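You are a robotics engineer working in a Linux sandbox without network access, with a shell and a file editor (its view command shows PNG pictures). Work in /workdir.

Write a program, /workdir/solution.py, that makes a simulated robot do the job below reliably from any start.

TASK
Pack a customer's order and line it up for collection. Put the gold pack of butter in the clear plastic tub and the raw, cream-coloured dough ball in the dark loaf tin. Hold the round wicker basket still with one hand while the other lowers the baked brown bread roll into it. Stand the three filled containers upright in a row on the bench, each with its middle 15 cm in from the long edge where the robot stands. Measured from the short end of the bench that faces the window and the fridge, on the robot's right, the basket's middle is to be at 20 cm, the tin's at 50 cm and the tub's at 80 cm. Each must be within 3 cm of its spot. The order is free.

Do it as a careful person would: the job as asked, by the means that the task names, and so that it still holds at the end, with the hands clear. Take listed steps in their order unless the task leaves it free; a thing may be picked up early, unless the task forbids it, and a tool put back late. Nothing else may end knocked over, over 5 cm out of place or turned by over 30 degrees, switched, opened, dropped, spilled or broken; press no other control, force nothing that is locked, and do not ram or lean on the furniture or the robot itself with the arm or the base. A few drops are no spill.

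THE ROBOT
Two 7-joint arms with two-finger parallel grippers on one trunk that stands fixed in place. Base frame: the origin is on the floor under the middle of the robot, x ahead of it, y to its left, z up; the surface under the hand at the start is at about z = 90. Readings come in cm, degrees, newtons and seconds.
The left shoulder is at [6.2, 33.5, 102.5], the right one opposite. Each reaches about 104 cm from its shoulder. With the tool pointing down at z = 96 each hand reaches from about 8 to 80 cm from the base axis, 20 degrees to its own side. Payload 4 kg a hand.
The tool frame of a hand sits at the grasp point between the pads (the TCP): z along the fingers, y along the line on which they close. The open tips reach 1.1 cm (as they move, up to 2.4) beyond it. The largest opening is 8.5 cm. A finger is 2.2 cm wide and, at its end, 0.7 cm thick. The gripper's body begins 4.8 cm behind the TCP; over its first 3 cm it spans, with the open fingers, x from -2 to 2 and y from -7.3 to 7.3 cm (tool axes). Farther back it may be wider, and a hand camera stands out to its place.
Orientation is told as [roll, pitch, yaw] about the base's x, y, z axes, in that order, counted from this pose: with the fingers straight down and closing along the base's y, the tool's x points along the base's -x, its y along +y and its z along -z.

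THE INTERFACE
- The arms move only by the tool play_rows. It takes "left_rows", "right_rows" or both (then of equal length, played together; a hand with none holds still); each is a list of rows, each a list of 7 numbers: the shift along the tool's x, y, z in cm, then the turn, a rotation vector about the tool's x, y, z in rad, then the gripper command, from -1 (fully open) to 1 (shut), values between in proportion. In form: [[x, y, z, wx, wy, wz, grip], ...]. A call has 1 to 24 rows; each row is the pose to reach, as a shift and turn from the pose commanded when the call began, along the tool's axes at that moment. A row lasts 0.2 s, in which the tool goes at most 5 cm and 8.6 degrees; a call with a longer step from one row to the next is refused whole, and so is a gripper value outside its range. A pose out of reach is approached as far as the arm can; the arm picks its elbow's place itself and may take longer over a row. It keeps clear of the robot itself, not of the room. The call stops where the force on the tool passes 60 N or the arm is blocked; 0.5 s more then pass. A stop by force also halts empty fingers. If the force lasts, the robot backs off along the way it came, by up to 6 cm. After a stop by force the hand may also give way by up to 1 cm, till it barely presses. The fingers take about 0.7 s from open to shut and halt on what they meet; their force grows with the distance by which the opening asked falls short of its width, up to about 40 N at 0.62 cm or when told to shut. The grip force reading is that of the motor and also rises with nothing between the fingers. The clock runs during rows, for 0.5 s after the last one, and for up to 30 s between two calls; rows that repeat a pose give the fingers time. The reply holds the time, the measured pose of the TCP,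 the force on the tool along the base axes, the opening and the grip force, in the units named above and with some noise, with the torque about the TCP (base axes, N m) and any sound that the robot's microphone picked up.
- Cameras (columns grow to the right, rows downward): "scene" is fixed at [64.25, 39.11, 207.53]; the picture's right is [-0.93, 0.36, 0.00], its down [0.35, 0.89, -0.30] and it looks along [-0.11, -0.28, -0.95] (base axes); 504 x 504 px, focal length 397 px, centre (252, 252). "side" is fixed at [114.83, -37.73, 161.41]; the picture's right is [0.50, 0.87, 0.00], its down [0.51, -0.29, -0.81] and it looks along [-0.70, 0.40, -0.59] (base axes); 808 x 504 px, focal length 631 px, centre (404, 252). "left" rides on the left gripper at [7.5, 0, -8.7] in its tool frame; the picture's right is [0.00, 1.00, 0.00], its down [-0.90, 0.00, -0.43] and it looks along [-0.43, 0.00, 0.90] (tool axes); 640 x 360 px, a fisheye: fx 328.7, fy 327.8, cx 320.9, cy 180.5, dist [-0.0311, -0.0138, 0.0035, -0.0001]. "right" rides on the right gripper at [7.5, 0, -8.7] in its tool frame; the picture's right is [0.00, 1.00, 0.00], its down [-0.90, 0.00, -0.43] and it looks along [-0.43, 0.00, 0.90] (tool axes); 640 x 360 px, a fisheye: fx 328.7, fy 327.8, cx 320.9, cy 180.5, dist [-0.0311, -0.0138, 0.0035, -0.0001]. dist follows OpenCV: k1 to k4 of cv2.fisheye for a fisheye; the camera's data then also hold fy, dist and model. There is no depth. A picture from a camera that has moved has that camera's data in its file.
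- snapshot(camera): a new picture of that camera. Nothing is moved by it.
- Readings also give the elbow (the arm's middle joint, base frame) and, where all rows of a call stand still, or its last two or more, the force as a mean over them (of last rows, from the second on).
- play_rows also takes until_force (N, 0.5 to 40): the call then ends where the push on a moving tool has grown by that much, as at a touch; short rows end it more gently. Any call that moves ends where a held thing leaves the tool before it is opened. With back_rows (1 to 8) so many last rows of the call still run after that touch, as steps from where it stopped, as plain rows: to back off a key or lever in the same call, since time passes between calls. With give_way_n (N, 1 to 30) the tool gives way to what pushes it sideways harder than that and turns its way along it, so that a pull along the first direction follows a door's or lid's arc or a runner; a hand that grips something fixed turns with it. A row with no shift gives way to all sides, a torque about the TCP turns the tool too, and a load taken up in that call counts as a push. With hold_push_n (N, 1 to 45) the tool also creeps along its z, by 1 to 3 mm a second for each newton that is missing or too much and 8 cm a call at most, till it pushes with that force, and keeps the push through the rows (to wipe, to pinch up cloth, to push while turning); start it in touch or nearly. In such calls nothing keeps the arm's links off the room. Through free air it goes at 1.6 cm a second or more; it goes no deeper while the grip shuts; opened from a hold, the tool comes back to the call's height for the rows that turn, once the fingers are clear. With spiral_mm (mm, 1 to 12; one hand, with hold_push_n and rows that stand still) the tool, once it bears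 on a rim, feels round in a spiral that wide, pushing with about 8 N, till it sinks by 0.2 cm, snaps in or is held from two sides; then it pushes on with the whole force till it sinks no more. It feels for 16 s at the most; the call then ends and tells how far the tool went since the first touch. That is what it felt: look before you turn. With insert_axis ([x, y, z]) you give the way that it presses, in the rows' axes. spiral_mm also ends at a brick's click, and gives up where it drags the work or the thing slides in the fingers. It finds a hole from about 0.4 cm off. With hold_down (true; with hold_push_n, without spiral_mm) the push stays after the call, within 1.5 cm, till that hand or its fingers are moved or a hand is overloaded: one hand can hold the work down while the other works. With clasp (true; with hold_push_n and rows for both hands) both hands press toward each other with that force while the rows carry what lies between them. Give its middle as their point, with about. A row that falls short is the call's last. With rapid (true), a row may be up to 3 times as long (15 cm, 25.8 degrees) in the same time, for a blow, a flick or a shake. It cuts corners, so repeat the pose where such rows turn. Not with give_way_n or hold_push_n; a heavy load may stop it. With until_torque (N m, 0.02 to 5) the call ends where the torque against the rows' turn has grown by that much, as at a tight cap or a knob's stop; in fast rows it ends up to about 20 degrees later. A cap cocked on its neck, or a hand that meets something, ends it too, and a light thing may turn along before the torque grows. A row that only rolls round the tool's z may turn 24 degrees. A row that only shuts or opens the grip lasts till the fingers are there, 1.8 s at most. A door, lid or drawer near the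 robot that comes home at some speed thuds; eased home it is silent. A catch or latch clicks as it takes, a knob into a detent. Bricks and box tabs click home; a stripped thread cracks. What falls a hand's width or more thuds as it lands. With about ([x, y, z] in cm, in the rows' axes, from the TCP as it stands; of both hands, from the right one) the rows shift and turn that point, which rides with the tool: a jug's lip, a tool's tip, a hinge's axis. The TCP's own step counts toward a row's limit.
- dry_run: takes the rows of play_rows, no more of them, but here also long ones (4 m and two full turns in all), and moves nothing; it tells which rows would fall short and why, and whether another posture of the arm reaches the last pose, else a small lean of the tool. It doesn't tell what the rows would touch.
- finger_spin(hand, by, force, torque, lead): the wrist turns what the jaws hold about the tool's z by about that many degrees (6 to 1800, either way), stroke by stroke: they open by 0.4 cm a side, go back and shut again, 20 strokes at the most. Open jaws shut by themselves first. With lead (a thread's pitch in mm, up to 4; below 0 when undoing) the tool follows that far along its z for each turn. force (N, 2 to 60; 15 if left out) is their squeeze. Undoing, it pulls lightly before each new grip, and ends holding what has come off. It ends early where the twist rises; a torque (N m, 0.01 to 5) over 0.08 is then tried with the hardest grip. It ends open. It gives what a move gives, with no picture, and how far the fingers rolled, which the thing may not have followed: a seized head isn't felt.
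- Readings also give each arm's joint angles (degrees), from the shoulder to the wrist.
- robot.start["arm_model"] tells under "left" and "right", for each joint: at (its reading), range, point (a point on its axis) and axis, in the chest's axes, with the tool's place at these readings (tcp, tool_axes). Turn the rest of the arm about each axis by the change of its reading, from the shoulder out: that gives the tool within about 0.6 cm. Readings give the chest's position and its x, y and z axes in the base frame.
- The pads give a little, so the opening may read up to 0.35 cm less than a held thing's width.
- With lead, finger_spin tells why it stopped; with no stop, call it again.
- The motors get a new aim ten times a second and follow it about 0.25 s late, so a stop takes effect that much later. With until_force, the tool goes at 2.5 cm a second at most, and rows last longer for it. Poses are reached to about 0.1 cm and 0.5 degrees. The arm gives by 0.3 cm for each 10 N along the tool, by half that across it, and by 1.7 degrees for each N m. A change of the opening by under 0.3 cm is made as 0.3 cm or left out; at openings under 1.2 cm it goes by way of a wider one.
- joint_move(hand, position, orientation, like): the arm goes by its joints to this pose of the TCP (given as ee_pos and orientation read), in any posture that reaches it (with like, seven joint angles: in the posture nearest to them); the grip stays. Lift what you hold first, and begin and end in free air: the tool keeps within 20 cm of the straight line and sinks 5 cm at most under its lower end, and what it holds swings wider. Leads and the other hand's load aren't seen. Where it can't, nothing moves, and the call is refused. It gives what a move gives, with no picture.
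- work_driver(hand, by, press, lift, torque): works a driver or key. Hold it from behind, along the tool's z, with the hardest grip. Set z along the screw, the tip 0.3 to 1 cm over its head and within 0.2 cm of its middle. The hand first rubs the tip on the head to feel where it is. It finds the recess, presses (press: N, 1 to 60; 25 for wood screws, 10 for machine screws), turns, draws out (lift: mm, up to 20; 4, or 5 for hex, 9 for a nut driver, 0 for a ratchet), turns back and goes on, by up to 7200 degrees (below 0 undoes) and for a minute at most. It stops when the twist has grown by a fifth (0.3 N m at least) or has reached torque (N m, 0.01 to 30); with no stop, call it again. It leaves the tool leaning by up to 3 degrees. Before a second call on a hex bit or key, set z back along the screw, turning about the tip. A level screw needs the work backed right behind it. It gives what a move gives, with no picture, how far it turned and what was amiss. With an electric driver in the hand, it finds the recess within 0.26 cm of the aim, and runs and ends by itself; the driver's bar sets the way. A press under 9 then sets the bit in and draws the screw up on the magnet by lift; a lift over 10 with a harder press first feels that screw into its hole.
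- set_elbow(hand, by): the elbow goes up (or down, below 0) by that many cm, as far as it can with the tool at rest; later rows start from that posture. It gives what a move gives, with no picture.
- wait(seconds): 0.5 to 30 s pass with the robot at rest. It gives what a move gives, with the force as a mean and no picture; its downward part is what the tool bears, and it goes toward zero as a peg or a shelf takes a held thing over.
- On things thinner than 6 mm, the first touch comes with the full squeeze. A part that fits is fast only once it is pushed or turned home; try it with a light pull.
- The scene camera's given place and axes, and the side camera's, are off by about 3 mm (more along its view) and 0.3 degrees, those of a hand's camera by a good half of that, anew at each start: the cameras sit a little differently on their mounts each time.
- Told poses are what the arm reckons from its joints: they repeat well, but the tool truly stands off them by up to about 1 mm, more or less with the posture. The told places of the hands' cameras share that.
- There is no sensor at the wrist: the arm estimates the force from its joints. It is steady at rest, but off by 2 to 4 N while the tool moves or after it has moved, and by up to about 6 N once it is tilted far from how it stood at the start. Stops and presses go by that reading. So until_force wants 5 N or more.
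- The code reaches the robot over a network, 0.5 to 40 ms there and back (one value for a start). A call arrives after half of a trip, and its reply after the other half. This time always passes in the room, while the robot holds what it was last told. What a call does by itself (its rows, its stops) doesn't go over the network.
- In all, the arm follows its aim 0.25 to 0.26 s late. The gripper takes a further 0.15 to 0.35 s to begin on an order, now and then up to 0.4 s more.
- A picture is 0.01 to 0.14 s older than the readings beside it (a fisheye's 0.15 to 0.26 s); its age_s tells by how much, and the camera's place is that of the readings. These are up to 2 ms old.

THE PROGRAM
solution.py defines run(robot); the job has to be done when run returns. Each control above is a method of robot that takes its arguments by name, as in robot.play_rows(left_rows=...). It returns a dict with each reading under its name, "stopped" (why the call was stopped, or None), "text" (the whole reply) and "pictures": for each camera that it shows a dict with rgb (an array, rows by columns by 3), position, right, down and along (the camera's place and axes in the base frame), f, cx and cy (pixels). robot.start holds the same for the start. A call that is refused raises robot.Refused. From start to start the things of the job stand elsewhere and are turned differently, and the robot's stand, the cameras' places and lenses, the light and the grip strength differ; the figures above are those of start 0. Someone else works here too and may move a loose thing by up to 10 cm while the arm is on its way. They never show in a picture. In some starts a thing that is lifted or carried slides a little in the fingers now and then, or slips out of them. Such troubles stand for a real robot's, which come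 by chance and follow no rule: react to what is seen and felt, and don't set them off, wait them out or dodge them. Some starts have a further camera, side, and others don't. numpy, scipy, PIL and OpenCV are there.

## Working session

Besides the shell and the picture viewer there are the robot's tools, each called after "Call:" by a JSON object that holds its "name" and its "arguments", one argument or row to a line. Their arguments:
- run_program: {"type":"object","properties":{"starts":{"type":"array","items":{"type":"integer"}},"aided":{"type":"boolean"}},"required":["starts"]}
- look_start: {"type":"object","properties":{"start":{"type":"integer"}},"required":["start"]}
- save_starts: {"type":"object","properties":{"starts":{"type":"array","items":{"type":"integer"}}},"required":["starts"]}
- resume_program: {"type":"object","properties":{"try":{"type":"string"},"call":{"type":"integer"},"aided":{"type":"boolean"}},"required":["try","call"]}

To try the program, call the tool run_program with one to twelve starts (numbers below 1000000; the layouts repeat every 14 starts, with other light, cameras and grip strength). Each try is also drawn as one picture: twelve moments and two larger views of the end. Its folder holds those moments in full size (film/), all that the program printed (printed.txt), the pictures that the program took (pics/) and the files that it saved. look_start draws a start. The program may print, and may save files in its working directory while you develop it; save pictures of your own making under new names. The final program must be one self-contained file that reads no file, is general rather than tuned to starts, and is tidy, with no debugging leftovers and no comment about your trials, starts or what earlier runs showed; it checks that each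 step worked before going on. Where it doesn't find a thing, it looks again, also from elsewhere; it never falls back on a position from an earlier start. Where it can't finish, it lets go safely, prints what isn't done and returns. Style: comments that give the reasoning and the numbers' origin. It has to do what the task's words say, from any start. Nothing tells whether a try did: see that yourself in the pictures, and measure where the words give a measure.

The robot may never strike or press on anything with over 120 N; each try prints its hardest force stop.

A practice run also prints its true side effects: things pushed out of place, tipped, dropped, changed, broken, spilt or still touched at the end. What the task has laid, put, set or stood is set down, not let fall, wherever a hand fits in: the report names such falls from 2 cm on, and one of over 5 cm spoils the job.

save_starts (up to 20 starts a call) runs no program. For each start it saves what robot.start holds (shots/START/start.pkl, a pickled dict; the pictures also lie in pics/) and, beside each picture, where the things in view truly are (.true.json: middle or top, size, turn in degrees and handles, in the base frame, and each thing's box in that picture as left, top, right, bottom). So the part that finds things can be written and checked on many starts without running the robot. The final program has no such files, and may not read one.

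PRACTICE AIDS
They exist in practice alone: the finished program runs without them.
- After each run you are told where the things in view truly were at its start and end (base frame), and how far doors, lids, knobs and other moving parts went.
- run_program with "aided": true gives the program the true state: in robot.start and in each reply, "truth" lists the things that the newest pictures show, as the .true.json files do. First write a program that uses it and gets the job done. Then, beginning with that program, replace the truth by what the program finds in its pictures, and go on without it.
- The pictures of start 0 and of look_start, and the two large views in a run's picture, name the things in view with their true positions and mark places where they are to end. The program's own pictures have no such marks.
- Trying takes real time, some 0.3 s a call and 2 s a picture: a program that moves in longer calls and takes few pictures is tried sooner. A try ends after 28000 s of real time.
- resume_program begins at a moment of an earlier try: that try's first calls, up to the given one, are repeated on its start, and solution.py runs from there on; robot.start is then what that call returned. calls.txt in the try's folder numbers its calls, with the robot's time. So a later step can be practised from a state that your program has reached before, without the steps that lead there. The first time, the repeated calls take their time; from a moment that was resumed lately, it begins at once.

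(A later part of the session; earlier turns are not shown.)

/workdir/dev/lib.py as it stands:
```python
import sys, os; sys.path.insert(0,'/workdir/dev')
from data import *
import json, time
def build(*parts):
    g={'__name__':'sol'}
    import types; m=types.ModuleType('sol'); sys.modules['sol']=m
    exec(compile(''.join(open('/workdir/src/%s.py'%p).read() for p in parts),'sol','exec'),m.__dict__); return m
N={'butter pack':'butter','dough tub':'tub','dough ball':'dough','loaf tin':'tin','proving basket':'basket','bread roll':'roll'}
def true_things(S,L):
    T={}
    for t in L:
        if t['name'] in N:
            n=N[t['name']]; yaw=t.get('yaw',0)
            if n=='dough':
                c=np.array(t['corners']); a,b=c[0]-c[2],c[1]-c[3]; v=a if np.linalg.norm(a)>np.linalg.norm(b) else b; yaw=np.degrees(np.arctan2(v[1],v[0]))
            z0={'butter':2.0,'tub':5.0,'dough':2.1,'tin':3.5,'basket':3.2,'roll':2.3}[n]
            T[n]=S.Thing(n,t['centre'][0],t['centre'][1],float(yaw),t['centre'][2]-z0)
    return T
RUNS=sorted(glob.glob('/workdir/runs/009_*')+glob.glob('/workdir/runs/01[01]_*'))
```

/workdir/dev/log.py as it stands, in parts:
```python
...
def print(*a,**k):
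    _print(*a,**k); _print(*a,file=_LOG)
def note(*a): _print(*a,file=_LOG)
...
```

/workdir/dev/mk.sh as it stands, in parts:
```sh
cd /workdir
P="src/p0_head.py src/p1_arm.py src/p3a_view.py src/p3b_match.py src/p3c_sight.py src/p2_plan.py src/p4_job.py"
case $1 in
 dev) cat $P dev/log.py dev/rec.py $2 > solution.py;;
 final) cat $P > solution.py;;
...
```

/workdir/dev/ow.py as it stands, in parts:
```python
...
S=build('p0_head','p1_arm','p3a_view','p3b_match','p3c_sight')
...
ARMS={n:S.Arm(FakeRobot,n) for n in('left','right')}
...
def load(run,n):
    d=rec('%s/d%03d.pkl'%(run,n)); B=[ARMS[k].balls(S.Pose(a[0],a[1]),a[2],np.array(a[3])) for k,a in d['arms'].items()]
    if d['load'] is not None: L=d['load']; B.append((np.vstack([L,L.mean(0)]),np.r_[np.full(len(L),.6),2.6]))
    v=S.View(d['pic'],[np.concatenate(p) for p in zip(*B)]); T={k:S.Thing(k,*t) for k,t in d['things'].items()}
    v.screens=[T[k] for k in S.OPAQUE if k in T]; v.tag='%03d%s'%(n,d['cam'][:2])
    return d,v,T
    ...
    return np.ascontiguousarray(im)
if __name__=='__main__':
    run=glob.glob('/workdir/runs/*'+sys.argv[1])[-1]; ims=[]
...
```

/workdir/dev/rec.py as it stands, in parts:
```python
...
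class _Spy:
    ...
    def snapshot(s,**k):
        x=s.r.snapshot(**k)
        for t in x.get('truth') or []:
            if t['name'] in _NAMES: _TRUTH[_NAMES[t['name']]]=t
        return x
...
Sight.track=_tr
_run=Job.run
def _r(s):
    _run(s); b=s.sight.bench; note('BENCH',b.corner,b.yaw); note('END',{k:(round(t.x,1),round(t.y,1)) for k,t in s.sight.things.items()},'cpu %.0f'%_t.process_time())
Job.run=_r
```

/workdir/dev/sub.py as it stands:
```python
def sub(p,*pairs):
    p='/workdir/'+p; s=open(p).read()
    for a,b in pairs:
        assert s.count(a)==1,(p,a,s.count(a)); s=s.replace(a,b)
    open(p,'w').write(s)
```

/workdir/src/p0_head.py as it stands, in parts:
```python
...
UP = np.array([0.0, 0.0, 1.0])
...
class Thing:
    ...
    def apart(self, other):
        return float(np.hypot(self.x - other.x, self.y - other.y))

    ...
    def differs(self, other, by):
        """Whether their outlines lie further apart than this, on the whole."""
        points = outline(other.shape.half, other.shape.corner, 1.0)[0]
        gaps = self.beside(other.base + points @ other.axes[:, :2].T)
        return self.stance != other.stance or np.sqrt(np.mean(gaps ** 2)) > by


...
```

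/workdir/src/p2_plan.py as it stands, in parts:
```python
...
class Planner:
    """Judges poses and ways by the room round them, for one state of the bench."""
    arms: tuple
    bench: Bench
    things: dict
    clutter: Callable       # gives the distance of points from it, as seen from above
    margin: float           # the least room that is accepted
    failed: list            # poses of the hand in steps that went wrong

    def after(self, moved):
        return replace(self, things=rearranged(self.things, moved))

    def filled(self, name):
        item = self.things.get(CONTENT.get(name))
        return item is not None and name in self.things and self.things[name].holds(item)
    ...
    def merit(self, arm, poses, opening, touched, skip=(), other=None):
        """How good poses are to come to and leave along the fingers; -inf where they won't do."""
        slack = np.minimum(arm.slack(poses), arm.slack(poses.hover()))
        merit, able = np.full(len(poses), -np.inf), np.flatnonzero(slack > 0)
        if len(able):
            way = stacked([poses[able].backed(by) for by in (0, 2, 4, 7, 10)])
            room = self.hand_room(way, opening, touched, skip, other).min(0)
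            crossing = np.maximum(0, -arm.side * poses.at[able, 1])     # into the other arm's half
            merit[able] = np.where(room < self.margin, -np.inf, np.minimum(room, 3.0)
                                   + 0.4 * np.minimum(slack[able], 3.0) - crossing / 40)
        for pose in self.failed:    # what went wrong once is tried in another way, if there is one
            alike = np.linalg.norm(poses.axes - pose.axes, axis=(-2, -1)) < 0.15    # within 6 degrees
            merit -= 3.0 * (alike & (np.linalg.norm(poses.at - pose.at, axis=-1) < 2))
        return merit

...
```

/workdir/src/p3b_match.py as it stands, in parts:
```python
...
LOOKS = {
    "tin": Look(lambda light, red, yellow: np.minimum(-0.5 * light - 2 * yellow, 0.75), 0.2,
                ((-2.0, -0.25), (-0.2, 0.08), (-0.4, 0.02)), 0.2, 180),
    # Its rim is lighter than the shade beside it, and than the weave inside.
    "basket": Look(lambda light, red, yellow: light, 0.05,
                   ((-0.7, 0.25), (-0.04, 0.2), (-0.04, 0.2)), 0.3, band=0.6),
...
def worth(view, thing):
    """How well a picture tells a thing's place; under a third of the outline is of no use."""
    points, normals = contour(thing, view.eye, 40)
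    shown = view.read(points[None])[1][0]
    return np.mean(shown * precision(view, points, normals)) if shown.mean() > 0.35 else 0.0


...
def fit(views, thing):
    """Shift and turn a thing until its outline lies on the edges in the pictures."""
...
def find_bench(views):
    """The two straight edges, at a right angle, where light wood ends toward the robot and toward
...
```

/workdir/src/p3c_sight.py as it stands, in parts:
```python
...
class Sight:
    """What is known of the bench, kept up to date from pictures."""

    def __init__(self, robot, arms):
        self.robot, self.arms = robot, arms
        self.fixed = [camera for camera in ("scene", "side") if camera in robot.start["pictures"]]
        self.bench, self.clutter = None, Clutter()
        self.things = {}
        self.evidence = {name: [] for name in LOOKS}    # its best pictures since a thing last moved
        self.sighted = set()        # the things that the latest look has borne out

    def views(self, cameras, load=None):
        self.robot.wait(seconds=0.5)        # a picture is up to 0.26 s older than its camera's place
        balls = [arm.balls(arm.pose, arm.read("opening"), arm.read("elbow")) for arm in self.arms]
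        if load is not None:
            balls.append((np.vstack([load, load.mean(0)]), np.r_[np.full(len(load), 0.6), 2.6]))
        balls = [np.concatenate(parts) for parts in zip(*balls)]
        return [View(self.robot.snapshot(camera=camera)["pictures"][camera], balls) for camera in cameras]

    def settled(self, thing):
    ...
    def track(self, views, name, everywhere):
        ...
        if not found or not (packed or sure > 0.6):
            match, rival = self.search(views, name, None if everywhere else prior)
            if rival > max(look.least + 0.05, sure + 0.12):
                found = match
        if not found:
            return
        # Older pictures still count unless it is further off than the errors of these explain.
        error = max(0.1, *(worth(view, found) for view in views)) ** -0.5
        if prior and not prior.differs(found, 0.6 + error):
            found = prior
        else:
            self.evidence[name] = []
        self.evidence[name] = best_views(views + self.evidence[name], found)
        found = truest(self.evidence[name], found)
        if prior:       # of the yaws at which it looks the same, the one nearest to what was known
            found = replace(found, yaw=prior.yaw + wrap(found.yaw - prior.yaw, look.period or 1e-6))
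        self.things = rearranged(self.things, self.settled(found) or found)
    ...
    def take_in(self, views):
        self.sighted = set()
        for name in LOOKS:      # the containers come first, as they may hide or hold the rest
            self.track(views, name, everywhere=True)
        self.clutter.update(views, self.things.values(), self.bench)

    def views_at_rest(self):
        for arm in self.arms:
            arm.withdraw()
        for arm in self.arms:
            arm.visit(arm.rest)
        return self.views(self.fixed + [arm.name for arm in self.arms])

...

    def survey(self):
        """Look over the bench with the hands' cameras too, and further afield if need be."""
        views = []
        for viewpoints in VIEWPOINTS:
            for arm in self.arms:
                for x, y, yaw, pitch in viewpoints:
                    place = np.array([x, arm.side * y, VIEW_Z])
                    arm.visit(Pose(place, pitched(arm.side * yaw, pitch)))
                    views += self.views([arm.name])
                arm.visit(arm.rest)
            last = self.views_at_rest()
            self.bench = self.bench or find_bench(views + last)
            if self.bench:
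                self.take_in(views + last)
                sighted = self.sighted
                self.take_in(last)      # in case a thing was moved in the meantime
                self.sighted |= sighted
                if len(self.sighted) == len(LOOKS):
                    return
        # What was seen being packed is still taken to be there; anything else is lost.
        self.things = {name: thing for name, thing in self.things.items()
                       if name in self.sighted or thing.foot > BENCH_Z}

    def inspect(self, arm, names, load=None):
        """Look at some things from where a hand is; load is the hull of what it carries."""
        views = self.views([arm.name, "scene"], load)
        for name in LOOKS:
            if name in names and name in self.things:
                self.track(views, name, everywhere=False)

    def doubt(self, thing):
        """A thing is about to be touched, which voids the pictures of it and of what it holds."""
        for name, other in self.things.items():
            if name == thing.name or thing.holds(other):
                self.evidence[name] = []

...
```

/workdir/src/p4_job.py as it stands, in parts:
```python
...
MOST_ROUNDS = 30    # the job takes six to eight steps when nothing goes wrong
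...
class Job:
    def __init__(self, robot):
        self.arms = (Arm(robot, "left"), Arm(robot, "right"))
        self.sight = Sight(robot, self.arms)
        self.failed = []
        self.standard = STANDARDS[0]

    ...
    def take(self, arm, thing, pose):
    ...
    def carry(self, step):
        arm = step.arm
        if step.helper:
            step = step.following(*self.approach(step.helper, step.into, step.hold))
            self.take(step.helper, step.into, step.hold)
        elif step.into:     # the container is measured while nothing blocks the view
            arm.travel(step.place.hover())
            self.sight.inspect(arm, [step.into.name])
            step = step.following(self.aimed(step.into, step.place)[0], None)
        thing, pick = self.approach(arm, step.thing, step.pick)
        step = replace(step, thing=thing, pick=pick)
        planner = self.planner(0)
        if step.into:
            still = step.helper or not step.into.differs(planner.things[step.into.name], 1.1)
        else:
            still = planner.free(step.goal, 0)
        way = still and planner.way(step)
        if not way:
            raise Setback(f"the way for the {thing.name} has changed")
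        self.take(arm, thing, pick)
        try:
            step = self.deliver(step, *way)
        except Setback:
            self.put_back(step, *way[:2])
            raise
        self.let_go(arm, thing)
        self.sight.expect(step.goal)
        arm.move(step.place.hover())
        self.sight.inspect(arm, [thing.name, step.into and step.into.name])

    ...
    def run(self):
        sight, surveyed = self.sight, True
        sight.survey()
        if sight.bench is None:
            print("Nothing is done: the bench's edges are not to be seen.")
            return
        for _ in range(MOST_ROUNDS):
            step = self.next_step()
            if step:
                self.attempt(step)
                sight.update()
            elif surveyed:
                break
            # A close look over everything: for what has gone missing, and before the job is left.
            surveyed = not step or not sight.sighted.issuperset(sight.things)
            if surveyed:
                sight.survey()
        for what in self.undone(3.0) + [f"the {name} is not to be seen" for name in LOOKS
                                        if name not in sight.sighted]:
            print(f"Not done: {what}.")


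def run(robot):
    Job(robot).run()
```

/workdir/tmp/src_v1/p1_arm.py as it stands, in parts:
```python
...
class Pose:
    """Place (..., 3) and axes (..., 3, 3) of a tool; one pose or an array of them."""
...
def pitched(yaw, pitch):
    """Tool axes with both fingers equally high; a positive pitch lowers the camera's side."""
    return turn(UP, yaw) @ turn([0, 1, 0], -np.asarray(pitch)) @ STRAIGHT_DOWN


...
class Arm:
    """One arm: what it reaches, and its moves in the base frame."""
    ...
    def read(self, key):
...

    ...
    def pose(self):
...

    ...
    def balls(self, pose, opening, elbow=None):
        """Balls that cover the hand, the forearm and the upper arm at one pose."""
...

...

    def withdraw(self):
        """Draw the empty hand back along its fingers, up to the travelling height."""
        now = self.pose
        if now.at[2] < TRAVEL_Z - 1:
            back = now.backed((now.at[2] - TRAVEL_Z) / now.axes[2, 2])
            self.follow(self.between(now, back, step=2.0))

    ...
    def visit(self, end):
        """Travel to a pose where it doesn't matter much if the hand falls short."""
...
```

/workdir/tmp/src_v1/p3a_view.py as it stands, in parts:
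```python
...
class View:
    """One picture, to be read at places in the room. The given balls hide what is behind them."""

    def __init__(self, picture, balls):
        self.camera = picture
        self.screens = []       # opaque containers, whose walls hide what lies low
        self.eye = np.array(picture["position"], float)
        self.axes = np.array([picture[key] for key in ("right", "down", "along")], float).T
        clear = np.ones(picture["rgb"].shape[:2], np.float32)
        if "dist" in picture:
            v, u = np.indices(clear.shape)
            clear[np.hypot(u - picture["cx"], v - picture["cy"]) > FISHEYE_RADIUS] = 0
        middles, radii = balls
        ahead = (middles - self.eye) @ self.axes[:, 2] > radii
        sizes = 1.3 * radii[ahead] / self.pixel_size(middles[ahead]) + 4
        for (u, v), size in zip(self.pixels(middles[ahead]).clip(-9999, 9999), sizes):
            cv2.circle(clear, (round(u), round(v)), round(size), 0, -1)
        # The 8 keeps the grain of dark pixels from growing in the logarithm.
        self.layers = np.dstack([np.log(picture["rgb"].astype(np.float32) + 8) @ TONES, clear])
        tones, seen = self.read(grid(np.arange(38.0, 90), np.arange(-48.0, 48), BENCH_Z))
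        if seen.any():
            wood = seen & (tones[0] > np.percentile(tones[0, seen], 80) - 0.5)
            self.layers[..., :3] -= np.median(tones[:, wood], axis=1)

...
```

```bash
cd /workdir && for s in 68 69 70; do echo "=== $s"; awk '/STEP/{b=""} {b=b"\n"$0} /Trying/{print b; n=3; next} n>0{print; n--}' runs/016_start$s/log.txt | grep -v "^    \(basket\|roll\) " | sed "s/\['\([0-9a-z]*\)'[^]]*\]/\1/" | cut -c1-220; done
```

```text
=== 68

STEP r dough>tin (73 -8 y-115 l24)>(40 -1 y-90 l24) m0.6
  . 184.8 r 12 [40.25, -6.45, 105.95] F [1.0, -3.2, 1.0] o 8.52 0.0 J [34, 10, 15, 98, -28, 66, 80]   
  look 043ri
    tin ok 40.3 -0.5 y0 d0.1 sure 0.45 043ri err 0.0 -0.0 z93.5 0.5s
  . 188.7 r 9 [70.89, -13.86, 106.2] F [-1.0, -3.3, 0.6] o 8.52 0.1 J [16, 44, 24, 46, -38, 83, 67]   
  look 045ri
    dough ok 73.5 -8.2 y14 d0.1 sure 0.63 045ri err 0.3 -0.3 z92.1 0.2s
  . 191.5 r 5 [72.32, -10.29, 97.48] F [-0.7, -3.7, 0.5] o 8.52 0.1 J [22, 47, 26, 56, -40, 68, 64]   
  look 047ri
    tin ok 40.3 -0.5 y0 d0.0 sure 0.69 043ri err 0.0 -0.0 z93.5 0.1s
    tub ok 62.0 26.7 y-1 d0.0 sure 0.60 002le err 0.0 -0.3 z95.0 0.2s
    butter ok 33.3 24.9 y80 d0.0 sure 0.62 001le err -0.1 -0.3 z92.0 0.1s
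    dough ok 73.3 -8.2 y-20 d0.2 sure 0.62 045ri err 0.1 -0.3 z92.1 0.1s
  . 195.3 r 7 [71.04, -9.24, 97.42] F [0.8, -1.6, -0.1] o 8.52 0.1 J [38, 42, 38, 69, -37, 55, 28]   
  . 198.4 r 7 [73.03, -8.25, 92.85] F [2.1, -0.7, 2.3] o 8.52 0.0 J [36, 48, 36, 68, -40, 51, 30] {'until_force': 6.0} stopped in row 7 (right hand): the force on the tool changed by as much as was asked; the commanded p
Trying anew: the hand met something on its way to the dough.
  . 200.1 r 6 [73.03, -8.34, 92.79] F [2.3, -0.5, 1.7] o 8.52 0.2 J [36, 48, 36, 68, -40, 51, 30]   
  . 202.2 r 8 [67.63, -10.78, 105.94] F [0.4, -1.3, -0.1] o 8.52 0.0 J [40, 35, 42, 68, -32, 64, 26]   
  . 206.9 r 21 [30.0, -37.0, 121.4] F [1.6, -2.9, 0.3] o 8.52 0.0 J [41, -13, 37, 84, 8, 106, 142]   
=== 69

STEP l roll>basket (38 -37 y105 l32)>(60 -37 y120 l40) m5.9 hold(56 -45 y-210 l15)
  . 36.9 r 24 [50.83, -46.28, 110.27] F [-1.2, -0.1, 1.5] o 3.08 0.1 J [12, 27, 61, 74, -35, 95, 40]   
  . 38.3 r 4 [54.12, -47.75, 108.28] F [-0.5, 0.6, 2.4] o 3.08 0.1 J [7, 33, 62, 71, -44, 97, 19]   
  look 009ri
  . 40.9 r 4 [55.19, -46.34, 101.62] F [0.6, -0.3, 2.5] o 3.08 0.1 J [10, 36, 62, 80, -46, 88, 22]   
  look 011ri
    tin ok 57.2 -17.7 y0 d0.0 sure 0.61 003ri err 0.1 0.1 z93.5 0.2s
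    tub ok 66.8 21.7 y-2 d0.0 sure 0.47 001le err -0.2 -0.3 z95.0 0.8s
    butter ok 51.7 27.7 y113 d0.0 sure 0.59 002le err -0.2 -0.3 z92.0 0.3s
    dough ok 78.5 -13.2 y128 d0.1 sure 0.71 011ri err 0.3 -0.3 z92.1 0.3s
  . 44.6 r 1 [54.98, -46.29, 101.62] F [0.9, -0.1, 1.4] o 3.08 0.0 J [10, 36, 62, 80, -46, 88, 22]   
  . 47.5 r 7 [55.72, -44.94, 95.83] F [-0.3, -1.0, 2.4] o 3.08 0.1 J [11, 40, 60, 86, -49, 81, 26] {'until_force': 8.0}  
  . 49.9 r 6 [55.73, -44.96, 95.84] F [-0.1, -0.8, 2.3] o 0.79 20.8 J [11, 40, 60, 86, -49, 81, 26]   
  . 54.4 l 20 [36.12, -28.71, 105.95] F [1.0, 2.0, -1.2] o 8.51 0.2 J [53, 32, -14, 69, 1, 48, 12]   
  look 013le
  . 57.5 l 6 [37.73, -34.31, 97.18] F [-0.7, 1.7, -0.5] o 8.51 0.2 J [56, 43, -12, 66, 2, 40, 11]   
  look 015le
    tin ok 57.2 -17.7 y0 d0.0 sure 0.64 003ri err 0.1 0.1 z93.5 0.1s
    tub ok 66.8 21.7 y-2 d0.0 sure 0.47 001le err -0.2 -0.3 z95.0 0.7s
    butter ok 51.7 27.7 y113 d0.0 sure 0.60 002le err -0.2 -0.3 z92.0 0.2s
    dough ok 78.5 -13.2 y128 d0.0 sure 0.73 011ri err 0.3 -0.3 z92.1 0.2s
  . 61.0 l 1 [37.63, -34.34, 97.08] F [1.3, 1.5, -1.3] o 8.51 0.0 J [56, 43, -12, 66, 3, 40, 11]   
  . 63.9 l 7 [38.5, -37.4, 92.03] F [0.0, 2.2, -1.7] o 8.51 0.1 J [57, 50, -11, 61, 3, 37, 11] {'until_force': 6.0}  
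  . 65.7 l 6 [38.36, -37.14, 92.59] F [0.0, 2.2, -2.8] o 6.6 2.0 J [57, 50, -12, 62, 3, 38, 11]   
  . 67.3 l 6 [38.37, -37.14, 99.39] F [0.3, 1.6, -1.9] o 6.6 1.2 J [58, 47, -11, 54, 3, 48, 10]   
  . 68.1 l 2 [38.4, -37.12, 99.34] F [0.3, 1.6, -1.6] o 6.6 1.0 J [58, 47, -11, 54, 3, 48, 10]   
  . 68.8 l 2 [38.4, -37.13, 99.36] F [0.3, 1.7, -1.6] o 6.6 1.3 J [58, 47, -11, 54, 3, 48, 10]   
  . 69.5 l 2 [38.4, -37.13, 99.35] F [0.3, 1.7, -1.7] o 6.6 1.8 J [58, 47, -11, 54, 3, 48, 10]   
  . 70.3 l 2 [38.4, -37.13, 99.35] F [0.2, 1.7, -1.6] o 6.6 1.2 J [58, 47, -11, 54, 3, 48, 10]   
  . 71.0 l 2 [38.4, -37.13, 99.35] F [0.3, 1.6, -1.5] o 6.6 1.7 J [58, 47, -11, 54, 3, 48, 10]   
  . 74.1 l 8 [38.42, -37.11, 92.88] F [-0.2, 2.5, -0.6] o 6.6 1.3 J [58, 50, -11, 61, 4, 39, 10] {'until_force': 6.0}  
Trying anew: the left hand doesn't get to its pose.
  . 76.4 l 6 [38.42, -37.11, 92.95] F [0.1, 2.6, 0.2] o 8.47 0.1 J [58, 50, -11, 61, 4, 39, 10]   
  . 78.6 l 8 [36.28, -29.22, 105.87] F [1.1, 1.6, -2.5] o 8.47 0.0 J [54, 33, -12, 68, 0, 48, 12]   
  . 80.7 r 6 [55.71, -44.96, 95.84] F [-0.4, -0.9, 1.7] o 3.12 0.0 J [11, 40, 60, 86, -49, 81, 26]   
=== 70

STEP l butter>tub (47 59 y168 l0)>(40 29 y179 l0) m5.4
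  . 269.2 l 21 [40.57, 29.11, 107.67] F [2.2, 1.1, 0.8] o 8.48 0.1 J [29, 5, 25, 96, -2, 80, -3]   
  look 067le
    tub ok 40.4 29.2 y89 d0.1 sure 0.62 047le err -0.0 -0.2 z95.0 0.3s
  . 273.7 l 9 [47.13, 59.21, 106.98] F [2.6, 0.3, 0.2] o 8.01 0.0 J [-10, 27, 38, 72, -16, 86, 58]   
  look 069le
    butter ok 47.2 59.2 y170 d0.0 sure 0.59 069le err 0.1 -0.4 z92.0 1.6s
  . 278.5 l 4 [47.19, 59.29, 99.75] F [1.7, 0.1, 1.2] o 8.01 0.0 J [-11, 29, 36, 82, -18, 75, 59]   
  look 071le
    tin ok 40.5 -0.6 y0 d0.0 sure 0.62 061le err 0.2 -0.2 z93.5 0.1s
    tub ok 40.4 29.2 y89 d0.0 sure 0.63 047le err -0.0 -0.2 z95.0 0.3s
    butter ok 47.2 59.5 y166 d0.3 sure 0.45 071le err 0.1 -0.1 z92.0 1.9s
    dough ok 41.6 -0.9 y-141 d0.0 sure 0.85 061le err 0.9 -0.6 z92.7 0.2s
  . 283.1 l 1 [47.16, 59.51, 99.91] F [1.0, 0.5, 0.6] o 8.01 0.1 J [-11, 29, 35, 81, -17, 75, 61]   
  . 286.0 l 7 [47.18, 59.53, 93.9] F [1.4, 2.6, 1.1] o 8.01 0.0 J [-11, 32, 35, 88, -20, 66, 63] {'until_force': 8.0}  
  . 288.3 l 6 [47.18, 59.53, 93.92] F [1.4, 2.6, 1.1] o 5.8 0.1 J [-11, 32, 35, 88, -20, 66, 63]   
Trying anew: the fingers didn't close on the butter.
  . 293.5 l 6 [47.18, 59.53, 93.92] F [1.3, 2.6, 1.1] o 6.8 0.1 J [-11, 32, 35, 88, -20, 66, 63]   
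  . 295.4 l 7 [47.17, 59.52, 106.03] F [2.6, -0.1, -0.4] o 6.8 0.1 J [-11, 27, 37, 73, -16, 85, 60]   
  . 299.7 l 19 [29.96, 37.04, 121.59] F [1.4, 0.4, 0.0] o 8.48 0.0 J [6, -9, 12, 83, 2, 106, 152]   
```

```bash
cd /workdir && grep "STEP\|Trying\|MOVED" runs/016_start69/log.txt runs/016_start68/log.txt -h| cut -c1-130;  grep -A8 "Trying" runs/016_start70/log.txt | tail -3 | cut -c1-200; grep "butter ok.*MOVED\|STEP l butter" runs/016_start70/log.txt| cut -c1-200; cd dev; python3 - <<'EOF'
from ow import *
from scipy.spatial.distance import cdist
d,v,T=load('/workdir/runs/016_start69',15)
L,R=d['arms']['left'],d['arms']['right']
print('elbows',L[3],R[3])
for z in (92.5,97,99.35,101.5):
  for real in (0,1):
    pl=S.Pose(np.array([38.4,-37.13,z]),L[1]); pr=S.Pose(np.array([55.73,-44.96,95.84]),R[1])
    a=ARMS['left'].balls(pl,6.6,None); b=ARMS['right'].balls(pr,.8,np.array(R[3]) if real else None)
    g=cdist(a[0],b[0])-a[1][:,None]-b[1]; i,k=np.unravel_index(g.argmin(),g.shape); print(z,real,g.min().round(1),i,k,len(a[0]),a[0][i],b[0][k], 'hand only',g[:-13].min().round(1))
print(ARMS['right'].balls(pr,.8)[0][-8])
EOF
```

```text
STEP l roll>basket (38 -37 y105 l32)>(60 -37 y120 l40) m5.9 hold(56 -45 y-210 l15)
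Trying anew: the left hand doesn't get to its pose.
STEP l roll>basket (39 -37 y120 l32)>(59 -37 y140 l40) m5.8 hold(58 -46 y-190 l15)
STEP r basket (51 -38 y-270 l15)>(37 -36 y-270 l15) m6.8
STEP r tin (57 -24 y-180 l22)>(45 -12 y-180 l22) m8.4
STEP r dough>tin (78 -13 y-217 l32)>(45 -6 y-270 l16) m3.8
STEP l butter>tub (52 28 y113 l16)>(67 22 y89 l16) m4.7
STEP l tub (59 22 y270 l8)>(37 24 y270 l8) m8.4
STEP l roll>basket (49 -9 y270 l24)>(55 -29 y280 l32) m7.4 hold(51 -36 y-210 l15)
STEP r basket (48 -35 y-230 l15)>(34 -36 y-230 l15) m6.6
STEP l tin (46 10 y180 l22)>(40 6 y180 l22) m8.4
STEP r dough>tin (73 -8 y-115 l24)>(40 -1 y-90 l24) m0.6
Trying anew: the hand met something on its way to the dough.
STEP l dough>tin (73 -8 y148 l24)>(40 -0 y90 l24) m4.9
STEP l butter>tub (33 25 y80 l0)>(62 27 y89 l0) m7.1
STEP l tub (54 27 y270 l8)>(32 30 y270 l8) m8.4
    basket ok 40.1 -30.8 y0 d0.0 sure 0.75 ['066ri', '027ri', '035le', '074si', '073sc'] err 0.2 -0.1 z93.2 0.1s
    tub ok 40.4 29.2 y89 d0.0 sure 0.56 ['047le', '067le', '065le', '073sc', '074si'] err -0.0 -0.2 z95.0 1.2s
    butter ok 53.5 58.0 y170 d6.5 sure 0.63 ['075le', '073sc', '074si'] MOVED err 0.1 -0.4 z92.0 0.9s
STEP l butter>tub (47 59 y168 l0)>(40 29 y179 l0) m5.4
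    butter ok 53.5 58.0 y170 d6.5 sure 0.63 ['075le', '073sc', '074si'] MOVED err 0.1 -0.4 z92.0 0.9s
STEP l butter>tub (54 58 y170 l8)>(40 29 y179 l8) m5.4
elbows [22.69, 9.5, 133.11] [33.01, -28.49, 134.5]
92.5 0 9.2 25 31 51 [ 39.58 -38.38 104.92] [ 50.74 -44.91 104.73] hand only 9.2
92.5 1 0.4 38 46 51 [ 34.16 -21.22 118.65] [ 24.01 -29.99 123.83] hand only 2.5
97 0 9.2 38 46 51 [ 34.16 -21.22 123.15] [ 19.01 -38.44 126.75] hand only 9.5
97 1 -2.5 38 45 51 [ 34.16 -21.22 123.15] [ 28.51 -29.24 129.16] hand only -0.3
99.35 0 9.0 38 46 51 [ 34.16 -21.22 125.5 ] [ 19.01 -38.44 126.75] hand only 9.9
99.35 1 -3.5 38 45 51 [ 34.16 -21.22 125.5 ] [ 28.51 -29.24 129.16] hand only -1.3
101.5 0 8.7 38 45 51 [ 34.16 -21.22 127.65] [ 22.26 -39.8  132.82] hand only 9.2
101.5 1 -4.1 38 45 51 [ 34.16 -21.22 127.65] [ 28.51 -29.24 129.16] hand only -1.9
[ 25.52 -41.16 138.88]
```

View /workdir/runs/016_start69/film.png

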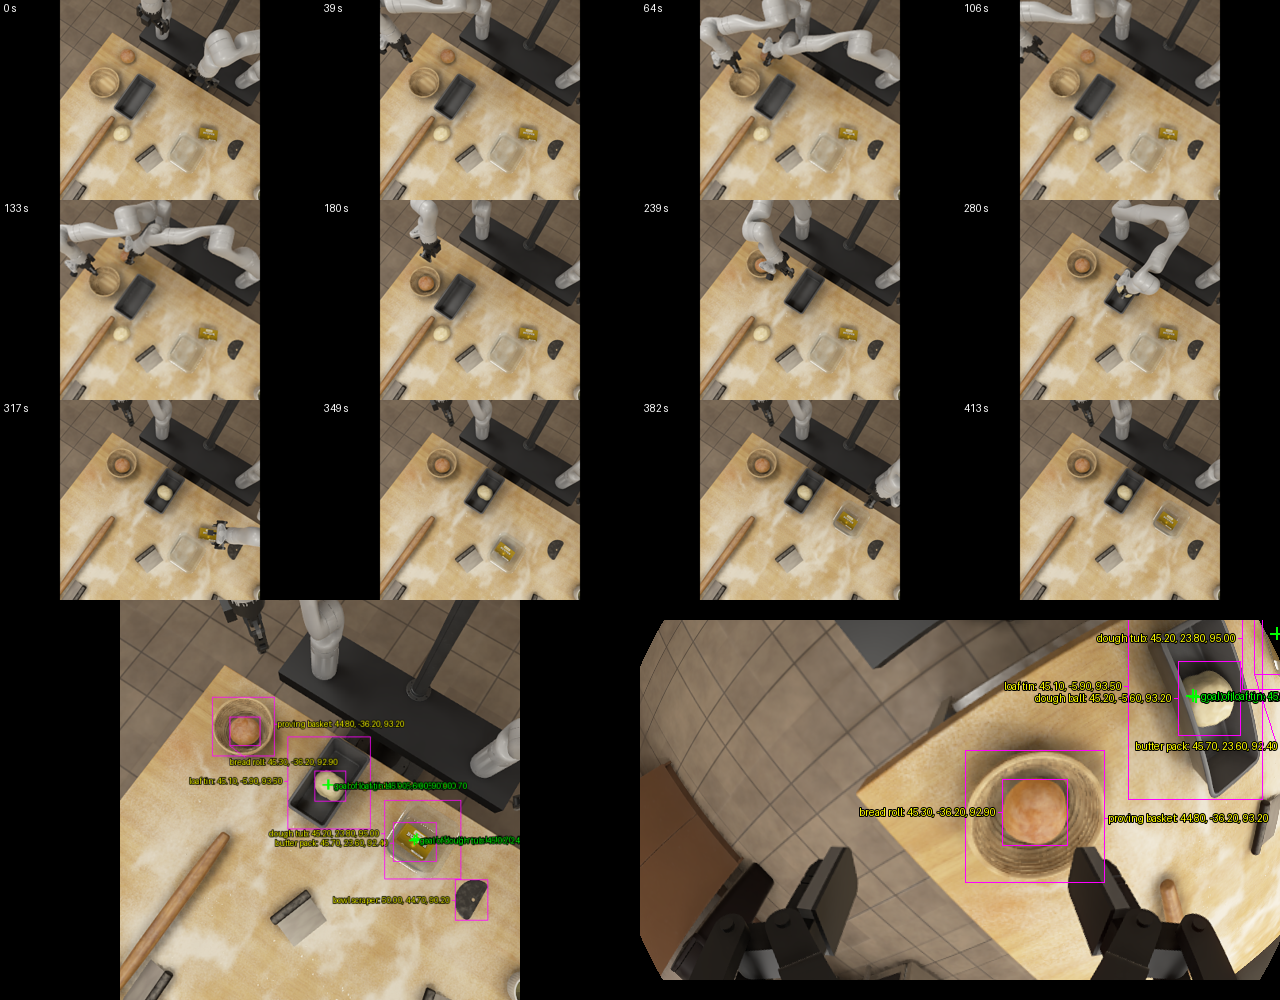

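```bash
cd /workdir && python3 - <<'EOF'
exec(open('dev/sub.py').read())
sub('src/p2_plan.py',("np.flatnonzero(slack > 0)","np.flatnonzero(slack > self.margin - 1.0)"),
("    margin: float           # the least room that is accepted","    margin: float           # the least room that is accepted; under 1 cm it also takes more reach"))
sub('src/p0_head.py',("""        return self.stance != other.stance or np.sqrt(np.mean(gaps ** 2)) > by""",
"""        gap = max(np.sqrt(np.mean(gaps ** 2)), 0.7 * self.apart(other))     # equal for round things
        return self.stance != other.stance or gap > by"""))
sub('src/p3c_sight.py',("0.6 + error","0.5 + 1.6 * error"),
("""        self.fixed = [camera for camera in ("scene", "side") if camera in robot.start["pictures"]]
""","""        # The fixed cameras, and by how much their told places have to be corrected.
        self.fixed = {camera: 0.0 for camera in ("scene", "side") if camera in robot.start["pictures"]}
"""),
("""        return [View(self.robot.snapshot(camera=camera)["pictures"][camera], balls) for camera in cameras]
""","""        return [View(self.robot.snapshot(camera=camera)["pictures"][camera], balls,
                     self.fixed.get(camera, 0.0)) for camera in cameras]
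"""),
("self.views(self.fixed + [arm.name for arm in self.arms])","self.views([*self.fixed, *(arm.name for arm in self.arms)])"),
("""                sighted = self.sighted
                self.take_in(last)      # in case a thing was moved in the meantime
                self.sighted |= sighted
                if len(self.sighted) == len(LOOKS):
""","""                self.calibrate(last)
                sighted = self.sighted
                self.take_in(last)      # in case a thing was moved in the meantime
                self.sighted |= sighted
                if len(self.sighted) == len(LOOKS):
"""),
('''    def survey(self):
''','''    def calibrate(self, views):
        """A fixed camera misplaces all things alike, by up to 2 cm; the hands' closer pictures tell
        by how much."""
        things = [self.things[name] for name in self.sighted]
        for camera, view in zip(self.fixed, views):
            errors = [thing.base - fit([view], thing).base for thing in things if worth(view, thing)]
            if len(errors) > 2:
                view.eye += np.median(errors, axis=0)
                self.fixed[camera] += np.median(errors, axis=0)

    def survey(self):
'''),
('''    def doubt(self, thing):''','''    def overlook(self, name):
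        """Look at a thing from 30 cm straight above, with the hand leaning toward its shoulder."""
        place = self.things[name].base + 20 * UP
        arm = min(self.arms, key=lambda arm: np.linalg.norm(place - arm.shoulder))
        x, y, _ = arm.shoulder - place
        arm.visit(Pose(place, pitched(np.degrees(np.arctan2(y, x)), -30)))
        self.inspect(arm, [name])
        arm.visit(arm.rest)

    def doubt(self, thing):'''))
sub('src/p3a_view.py',("def __init__(self, picture, balls):","def __init__(self, picture, balls, correction=0.0):"),
('np.array(picture["position"], float)','np.array(picture["position"], float) + correction'))
sub('src/p1_arm.py',('''    def withdraw(self):''','''    def raise_elbow(self):
        """Bring the elbow to the top, where the plans take it to be; the arm may let it sag inward."""
        with suppress(self.robot.Refused):
            self.reply = self.robot.set_elbow(hand=self.name, by=15)

    def withdraw(self):'''))
sub('src/p4_job.py',("""            self.take(step.helper, step.into, step.hold)
""","""            step.helper.raise_elbow()
            self.take(step.helper, step.into, step.hold)
"""),("""        for _ in range(MOST_ROUNDS):
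""","""        if "dough" in sight.things:     # its narrow side can't be told from afar
            sight.overlook("dough")
        for _ in range(MOST_ROUNDS):
"""))
sub('dev/rec.py',("_run=Job.run\n","""_re=Arm.raise_elbow
def _e(s):
    a=s.read('elbow'); p=s.pose.at; _re(s); note('  elbow',a,s.read('elbow'),'model',s.balls(s.pose,1)[0][-8].round(1),'tool moved',(s.pose.at-p).round(2),s.reply['text'][:150].replace('\\n',' '))
Arm.raise_elbow=_e
_run=Job.run
"""),("note('BENCH',b.corner,b.yaw)","note('BENCH',b.corner,b.yaw,s.sight.fixed)"))
EOF
cd dev; cat > h2.py <<'EOF'
from ow import *
import types
def job(run):
    L=[load(run,n) for n in range(1,9)]; L=L[:[l[0]['cam'] for l in L].index('left',3)+2]; V=[l[1] for l in L]; cams=[l[0]['cam'] for l in L]
    T=true_things(S,L[-1][0]['truth']); T['dough']=replace(T['dough'],yaw=-24.)
    s=S.Sight(types.SimpleNamespace(start={'pictures':cams}),[]); s.bench=S.find_bench(V); s.take_in(V); last=V[4:]; out=run[14:]+' %.1f '%max(s.things[n].apart(T[n]) for n in T)
    e=lambda v:np.array([S.fit([v],t).apart(t) for t in T.values() if S.worth(v,t)])
    before=[e(v) for v in last[:len(s.fixed)]]; s.calibrate(last); s.take_in(last)
    out+='%.1f '%max(s.things[n].apart(T[n]) for n in T)
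    for b,v,c in zip(before,last,s.fixed): a=e(v); out+=' | %s %s mean %.1f>%.1f max %.1f>%.1f'%(c,np.round(s.fixed[c],1),b.mean(),a.mean(),b.max(),a.max())
    return out
if __name__=='__main__':
    import multiprocessing as mp; cv2.setNumThreads(1)
    for o in mp.Pool(2).imap(job,sorted(glob.glob('/workdir/runs/01[56]_*'))): print(o,flush=True)
EOF
python3 h2.py
```

```text
015_start14 0.5 0.5  | scene [0.3 0.2 0. ] mean 0.6>0.3 max 0.9>0.5 | side [-0.   0.1  0. ] mean 0.4>0.4 max 0.6>0.5
015_start3 0.3 0.3  | scene [ 0.  -0.4  0. ] mean 0.4>0.3 max 0.7>0.6 | side [-0.3  0.   0. ] mean 0.4>0.3 max 1.0>0.8
015_start5 0.5 0.4  | scene [ 0.4 -0.9  0. ] mean 0.9>0.4 max 1.5>0.7 | side [-0.1  0.2  0. ] mean 0.5>0.3 max 0.8>0.6
015_start59 0.5 0.5  | scene [-0.3 -0.2  0. ] mean 0.5>0.3 max 0.8>0.5 | side [ 0.2 -0.1  0. ] mean 0.2>0.3 max 0.5>0.4
015_start6 0.6 0.5  | scene [0.4 0.2 0. ] mean 0.8>0.3 max 1.0>0.6 | side [-0.1  0.2  0. ] mean 0.5>0.4 max 0.9>0.8
015_start60 0.7 0.3  | scene [0.4 0.6 0. ] mean 1.0>0.3 max 1.4>0.7 | side [0.5 0.4 0. ] mean 0.7>0.2 max 1.0>0.4
016_start63 0.5 0.5  | scene [-0.2 -0.2  0. ] mean 0.2>0.3 max 0.3>0.5 | side [-0. -0.  0.] mean 0.3>0.3 max 0.8>0.9
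016_start64 0.4 0.4  | scene [-0.5  0.1  0. ] mean 0.6>0.2 max 0.7>0.3 | side [0.4 0.  0. ] mean 0.4>0.4 max 0.8>0.8
016_start65 0.5 0.4  | scene [1.1 1.1 0. ] mean 1.7>0.2 max 1.9>0.5 | side [-0.1  0.4  0. ] mean 0.6>0.3 max 1.0>0.7
016_start66 0.4 0.5  | scene [ 0.6 -0.6  0. ] mean 0.7>0.2 max 0.8>0.5 | side [0.1 0.4 0. ] mean 0.7>0.4 max 1.0>0.6
016_start67 0.6 0.5  | scene [0.2 0.4 0. ] mean 0.7>0.3 max 1.0>0.6 | side [ 0.  -0.2  0. ] mean 0.3>0.4 max 0.6>0.5
016_start68 0.3 0.3  | scene [-0.2  0.6  0. ] mean 0.8>0.3 max 1.1>0.5 | side [-0.4 -0.2  0. ] mean 0.3>0.3 max 0.4>0.7
016_start69 0.5 0.5  | scene [-0.4 -0.1  0. ] mean 0.4>0.3 max 0.7>0.4 | side [ 0.3 -0.1  0. ] mean 0.4>0.4 max 0.9>0.6
016_start70 0.8 0.9  | scene [-0.3 -0.2  0. ] mean 0.5>0.4 max 0.6>0.6 | side [-0.2 -0.6  0. ] mean 0.3>0.5 max 0.7>0.7
016_start71 56.0 48.8  | scene [0.2 0.8 0. ] mean 1.0>0.3 max 1.4>0.7 | side [-0.3 -0.2  0. ] mean 0.3>0.4 max 0.4>0.6
016_start72 0.6 0.6  | scene [0.  0.3 0. ] mean 0.5>0.3 max 0.8>0.6 | side [ 0.  -0.2  0. ] mean 0.3>0.4 max 0.7>0.8
016_start73 0.9 0.8  | scene [0.5 0.4 0. ] mean 1.1>0.5 max 1.5>1.0 | side [-0.2 -0.1  0. ] mean 0.3>0.4 max 0.6>0.6
016_start74 0.7 0.7  | scene [0.7 0.2 0. ] mean 0.9>0.5 max 1.2>0.6 | side [-0.3 -0.3  0. ] mean 0.4>0.4 max 0.6>0.6
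```

```bash
cd /workdir && grep -v "^  \." runs/016_start71/log.txt | head -30 | cut -c1-170; grep "STEP\|MOVED\|UNSEEN\|NONE" runs/016_start71/log.txt | cut -c1-150; cd dev; python3 ow.py 016_start71 x:1 x:2 x:3 x:4 x:5 x:6 x:7 x:8
```

```text
  look ['001le']
  look ['002le']
  look ['003ri']
  look ['004ri']
  look ['005sc', '006si', '007le', '008ri']
    tin ok 46.8 -9.8 y0 d0.0 sure 0.59 ['003ri', '008ri', '001le', '005sc', '006si'] err -0.1 -0.0 z93.5 1.4s
    basket ok 55.3 -33.4 y0 d0.0 sure 0.66 ['004ri', '003ri', '008ri', '006si', '005sc'] err -0.0 -0.0 z93.2 0.7s
    tub ok 62.4 22.1 y107 d0.0 sure 0.41 ['002le', '001le', '005sc', '006si', '007le'] err -0.1 -0.3 z95.0 1.6s
    butter ok 42.4 50.4 y84 d0.0 sure 0.54 ['002le', '007le', '001le', '005sc', '003ri'] err -0.2 -0.2 z92.0 1.5s
    roll ok 36.3 -34.2 y0 d0.0 sure 0.66 ['008ri', '003ri', '004ri', '001le', '006si'] err -0.3 0.0 z92.3 1.2s
    dough ok 73.3 -18.3 y140 d0.0 sure 0.61 ['003ri', '004ri', '006si', '005sc', '008ri'] err 0.1 -0.4 z92.1 1.6s
    tin ok 46.8 -9.8 y0 d0.0 sure 0.59 ['003ri', '008ri', '001le', '005sc', '006si'] err -0.1 -0.0 z93.5 1.2s
    basket ok 55.3 -33.4 y0 d0.0 sure 0.69 ['004ri', '003ri', '008ri', '006si', '005sc'] err -0.0 -0.0 z93.2 0.2s
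    tub ok 62.4 22.1 y107 d0.0 sure 0.43 ['002le', '001le', '005sc', '006si', '007le'] err -0.1 -0.3 z95.0 1.4s
    butter ok 42.4 50.4 y84 d0.0 sure 0.53 ['002le', '007le', '001le', '005sc', '003ri'] err -0.2 -0.2 z92.0 1.1s
    roll ok 36.3 -34.2 y0 d0.0 sure 0.67 ['008ri', '003ri', '004ri', '001le', '006si'] err -0.3 0.0 z92.3 0.3s
    dough ok 73.3 -18.3 y140 d0.0 sure 0.66 ['003ri', '004ri', '006si', '005sc', '008ri'] err 0.1 -0.4 z92.1 0.4s
STEP r roll>basket (36 -34 y-285 l24)>(55 -34 y-260 l24) m9.0 hold(54 -25 y194 l33)
  look ['009le', '010sc']
    basket ok 55.4 -33.3 y0 d0.1 sure 0.58 ['004ri', '009le', '003ri', '008ri', '006si'] err 0.1 0.1 z93.2 0.3s
  look ['011le', '012sc']
    tin ok 46.8 -9.8 y0 d0.0 sure 0.62 ['003ri', '008ri', '001le', '012sc', '006si'] err -0.1 -0.0 z93.5 0.1s
    basket ok 55.3 -33.2 y0 d0.1 sure 0.45 ['011le', '004ri', '009le', '003ri', '008ri'] err -0.0 0.2 z93.2 0.2s
    tub ok 62.4 22.1 y107 d0.0 sure 0.40 ['002le', '001le', '012sc', '006si', '007le'] err -0.1 -0.3 z95.0 0.6s
    butter ok 42.4 50.4 y84 d0.0 sure 0.55 ['002le', '007le', '001le', '012sc', '003ri'] err -0.2 -0.2 z92.0 1.2s
    roll UNSEEN 36.3 -34.2 y0 d0.0 sure 0.00 ['008ri', '003ri', '004ri', '001le', '006si'] err -0.3 0.0 z92.3 0.0s
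    dough ok 73.3 -18.3 y140 d0.0 sure 0.71 ['003ri', '004ri', '006si', '012sc', '008ri'] err 0.1 -0.4 z92.1 0.2s
  look ['013ri', '014sc']
    roll ok 36.4 -34.2 y0 d0.1 sure 0.66 ['008ri', '013ri', '003ri', '004ri', '001le'] err -0.2 -0.0 z92.3 0.2s
  look ['015ri', '016sc']
STEP r roll>basket (36 -34 y-285 l24)>(55 -34 y-260 l24) m9.0 hold(54 -25 y194 l33)
    roll UNSEEN 36.3 -34.2 y0 d0.0 sure 0.00 ['008ri', '003ri', '004ri', '001le', '006si'] err -0.3 0.0 z92.3 0.0s
STEP r basket (57 -25 y-190 l15)>(41 -33 y-190 l15) m6.8
STEP r tin (47 -16 y-180 l22)>(40 -17 y-180 l22) m8.4
    basket UNSEEN 40.0 -40.9 y0 d0.0 sure 0.00 ['027ri', '032ri', '030si', '029sc'] err 0.1 0.0 z93.2 0.0s
    roll UNSEEN 39.6 -41.2 y25 d0.0 sure 0.00 ['032ri', '030si', '029sc'] err -0.0 0.0 z92.9 0.0s
STEP l tub (55 20 y107 l8)>(32 19 y90 l8) m8.4
STEP r dough>tin (73 -18 y-231 l24)>(40 -11 y-270 l24) m6.5
STEP l butter>tub (42 50 y264 l0)>(40 19 y179 l0) m6.8
```

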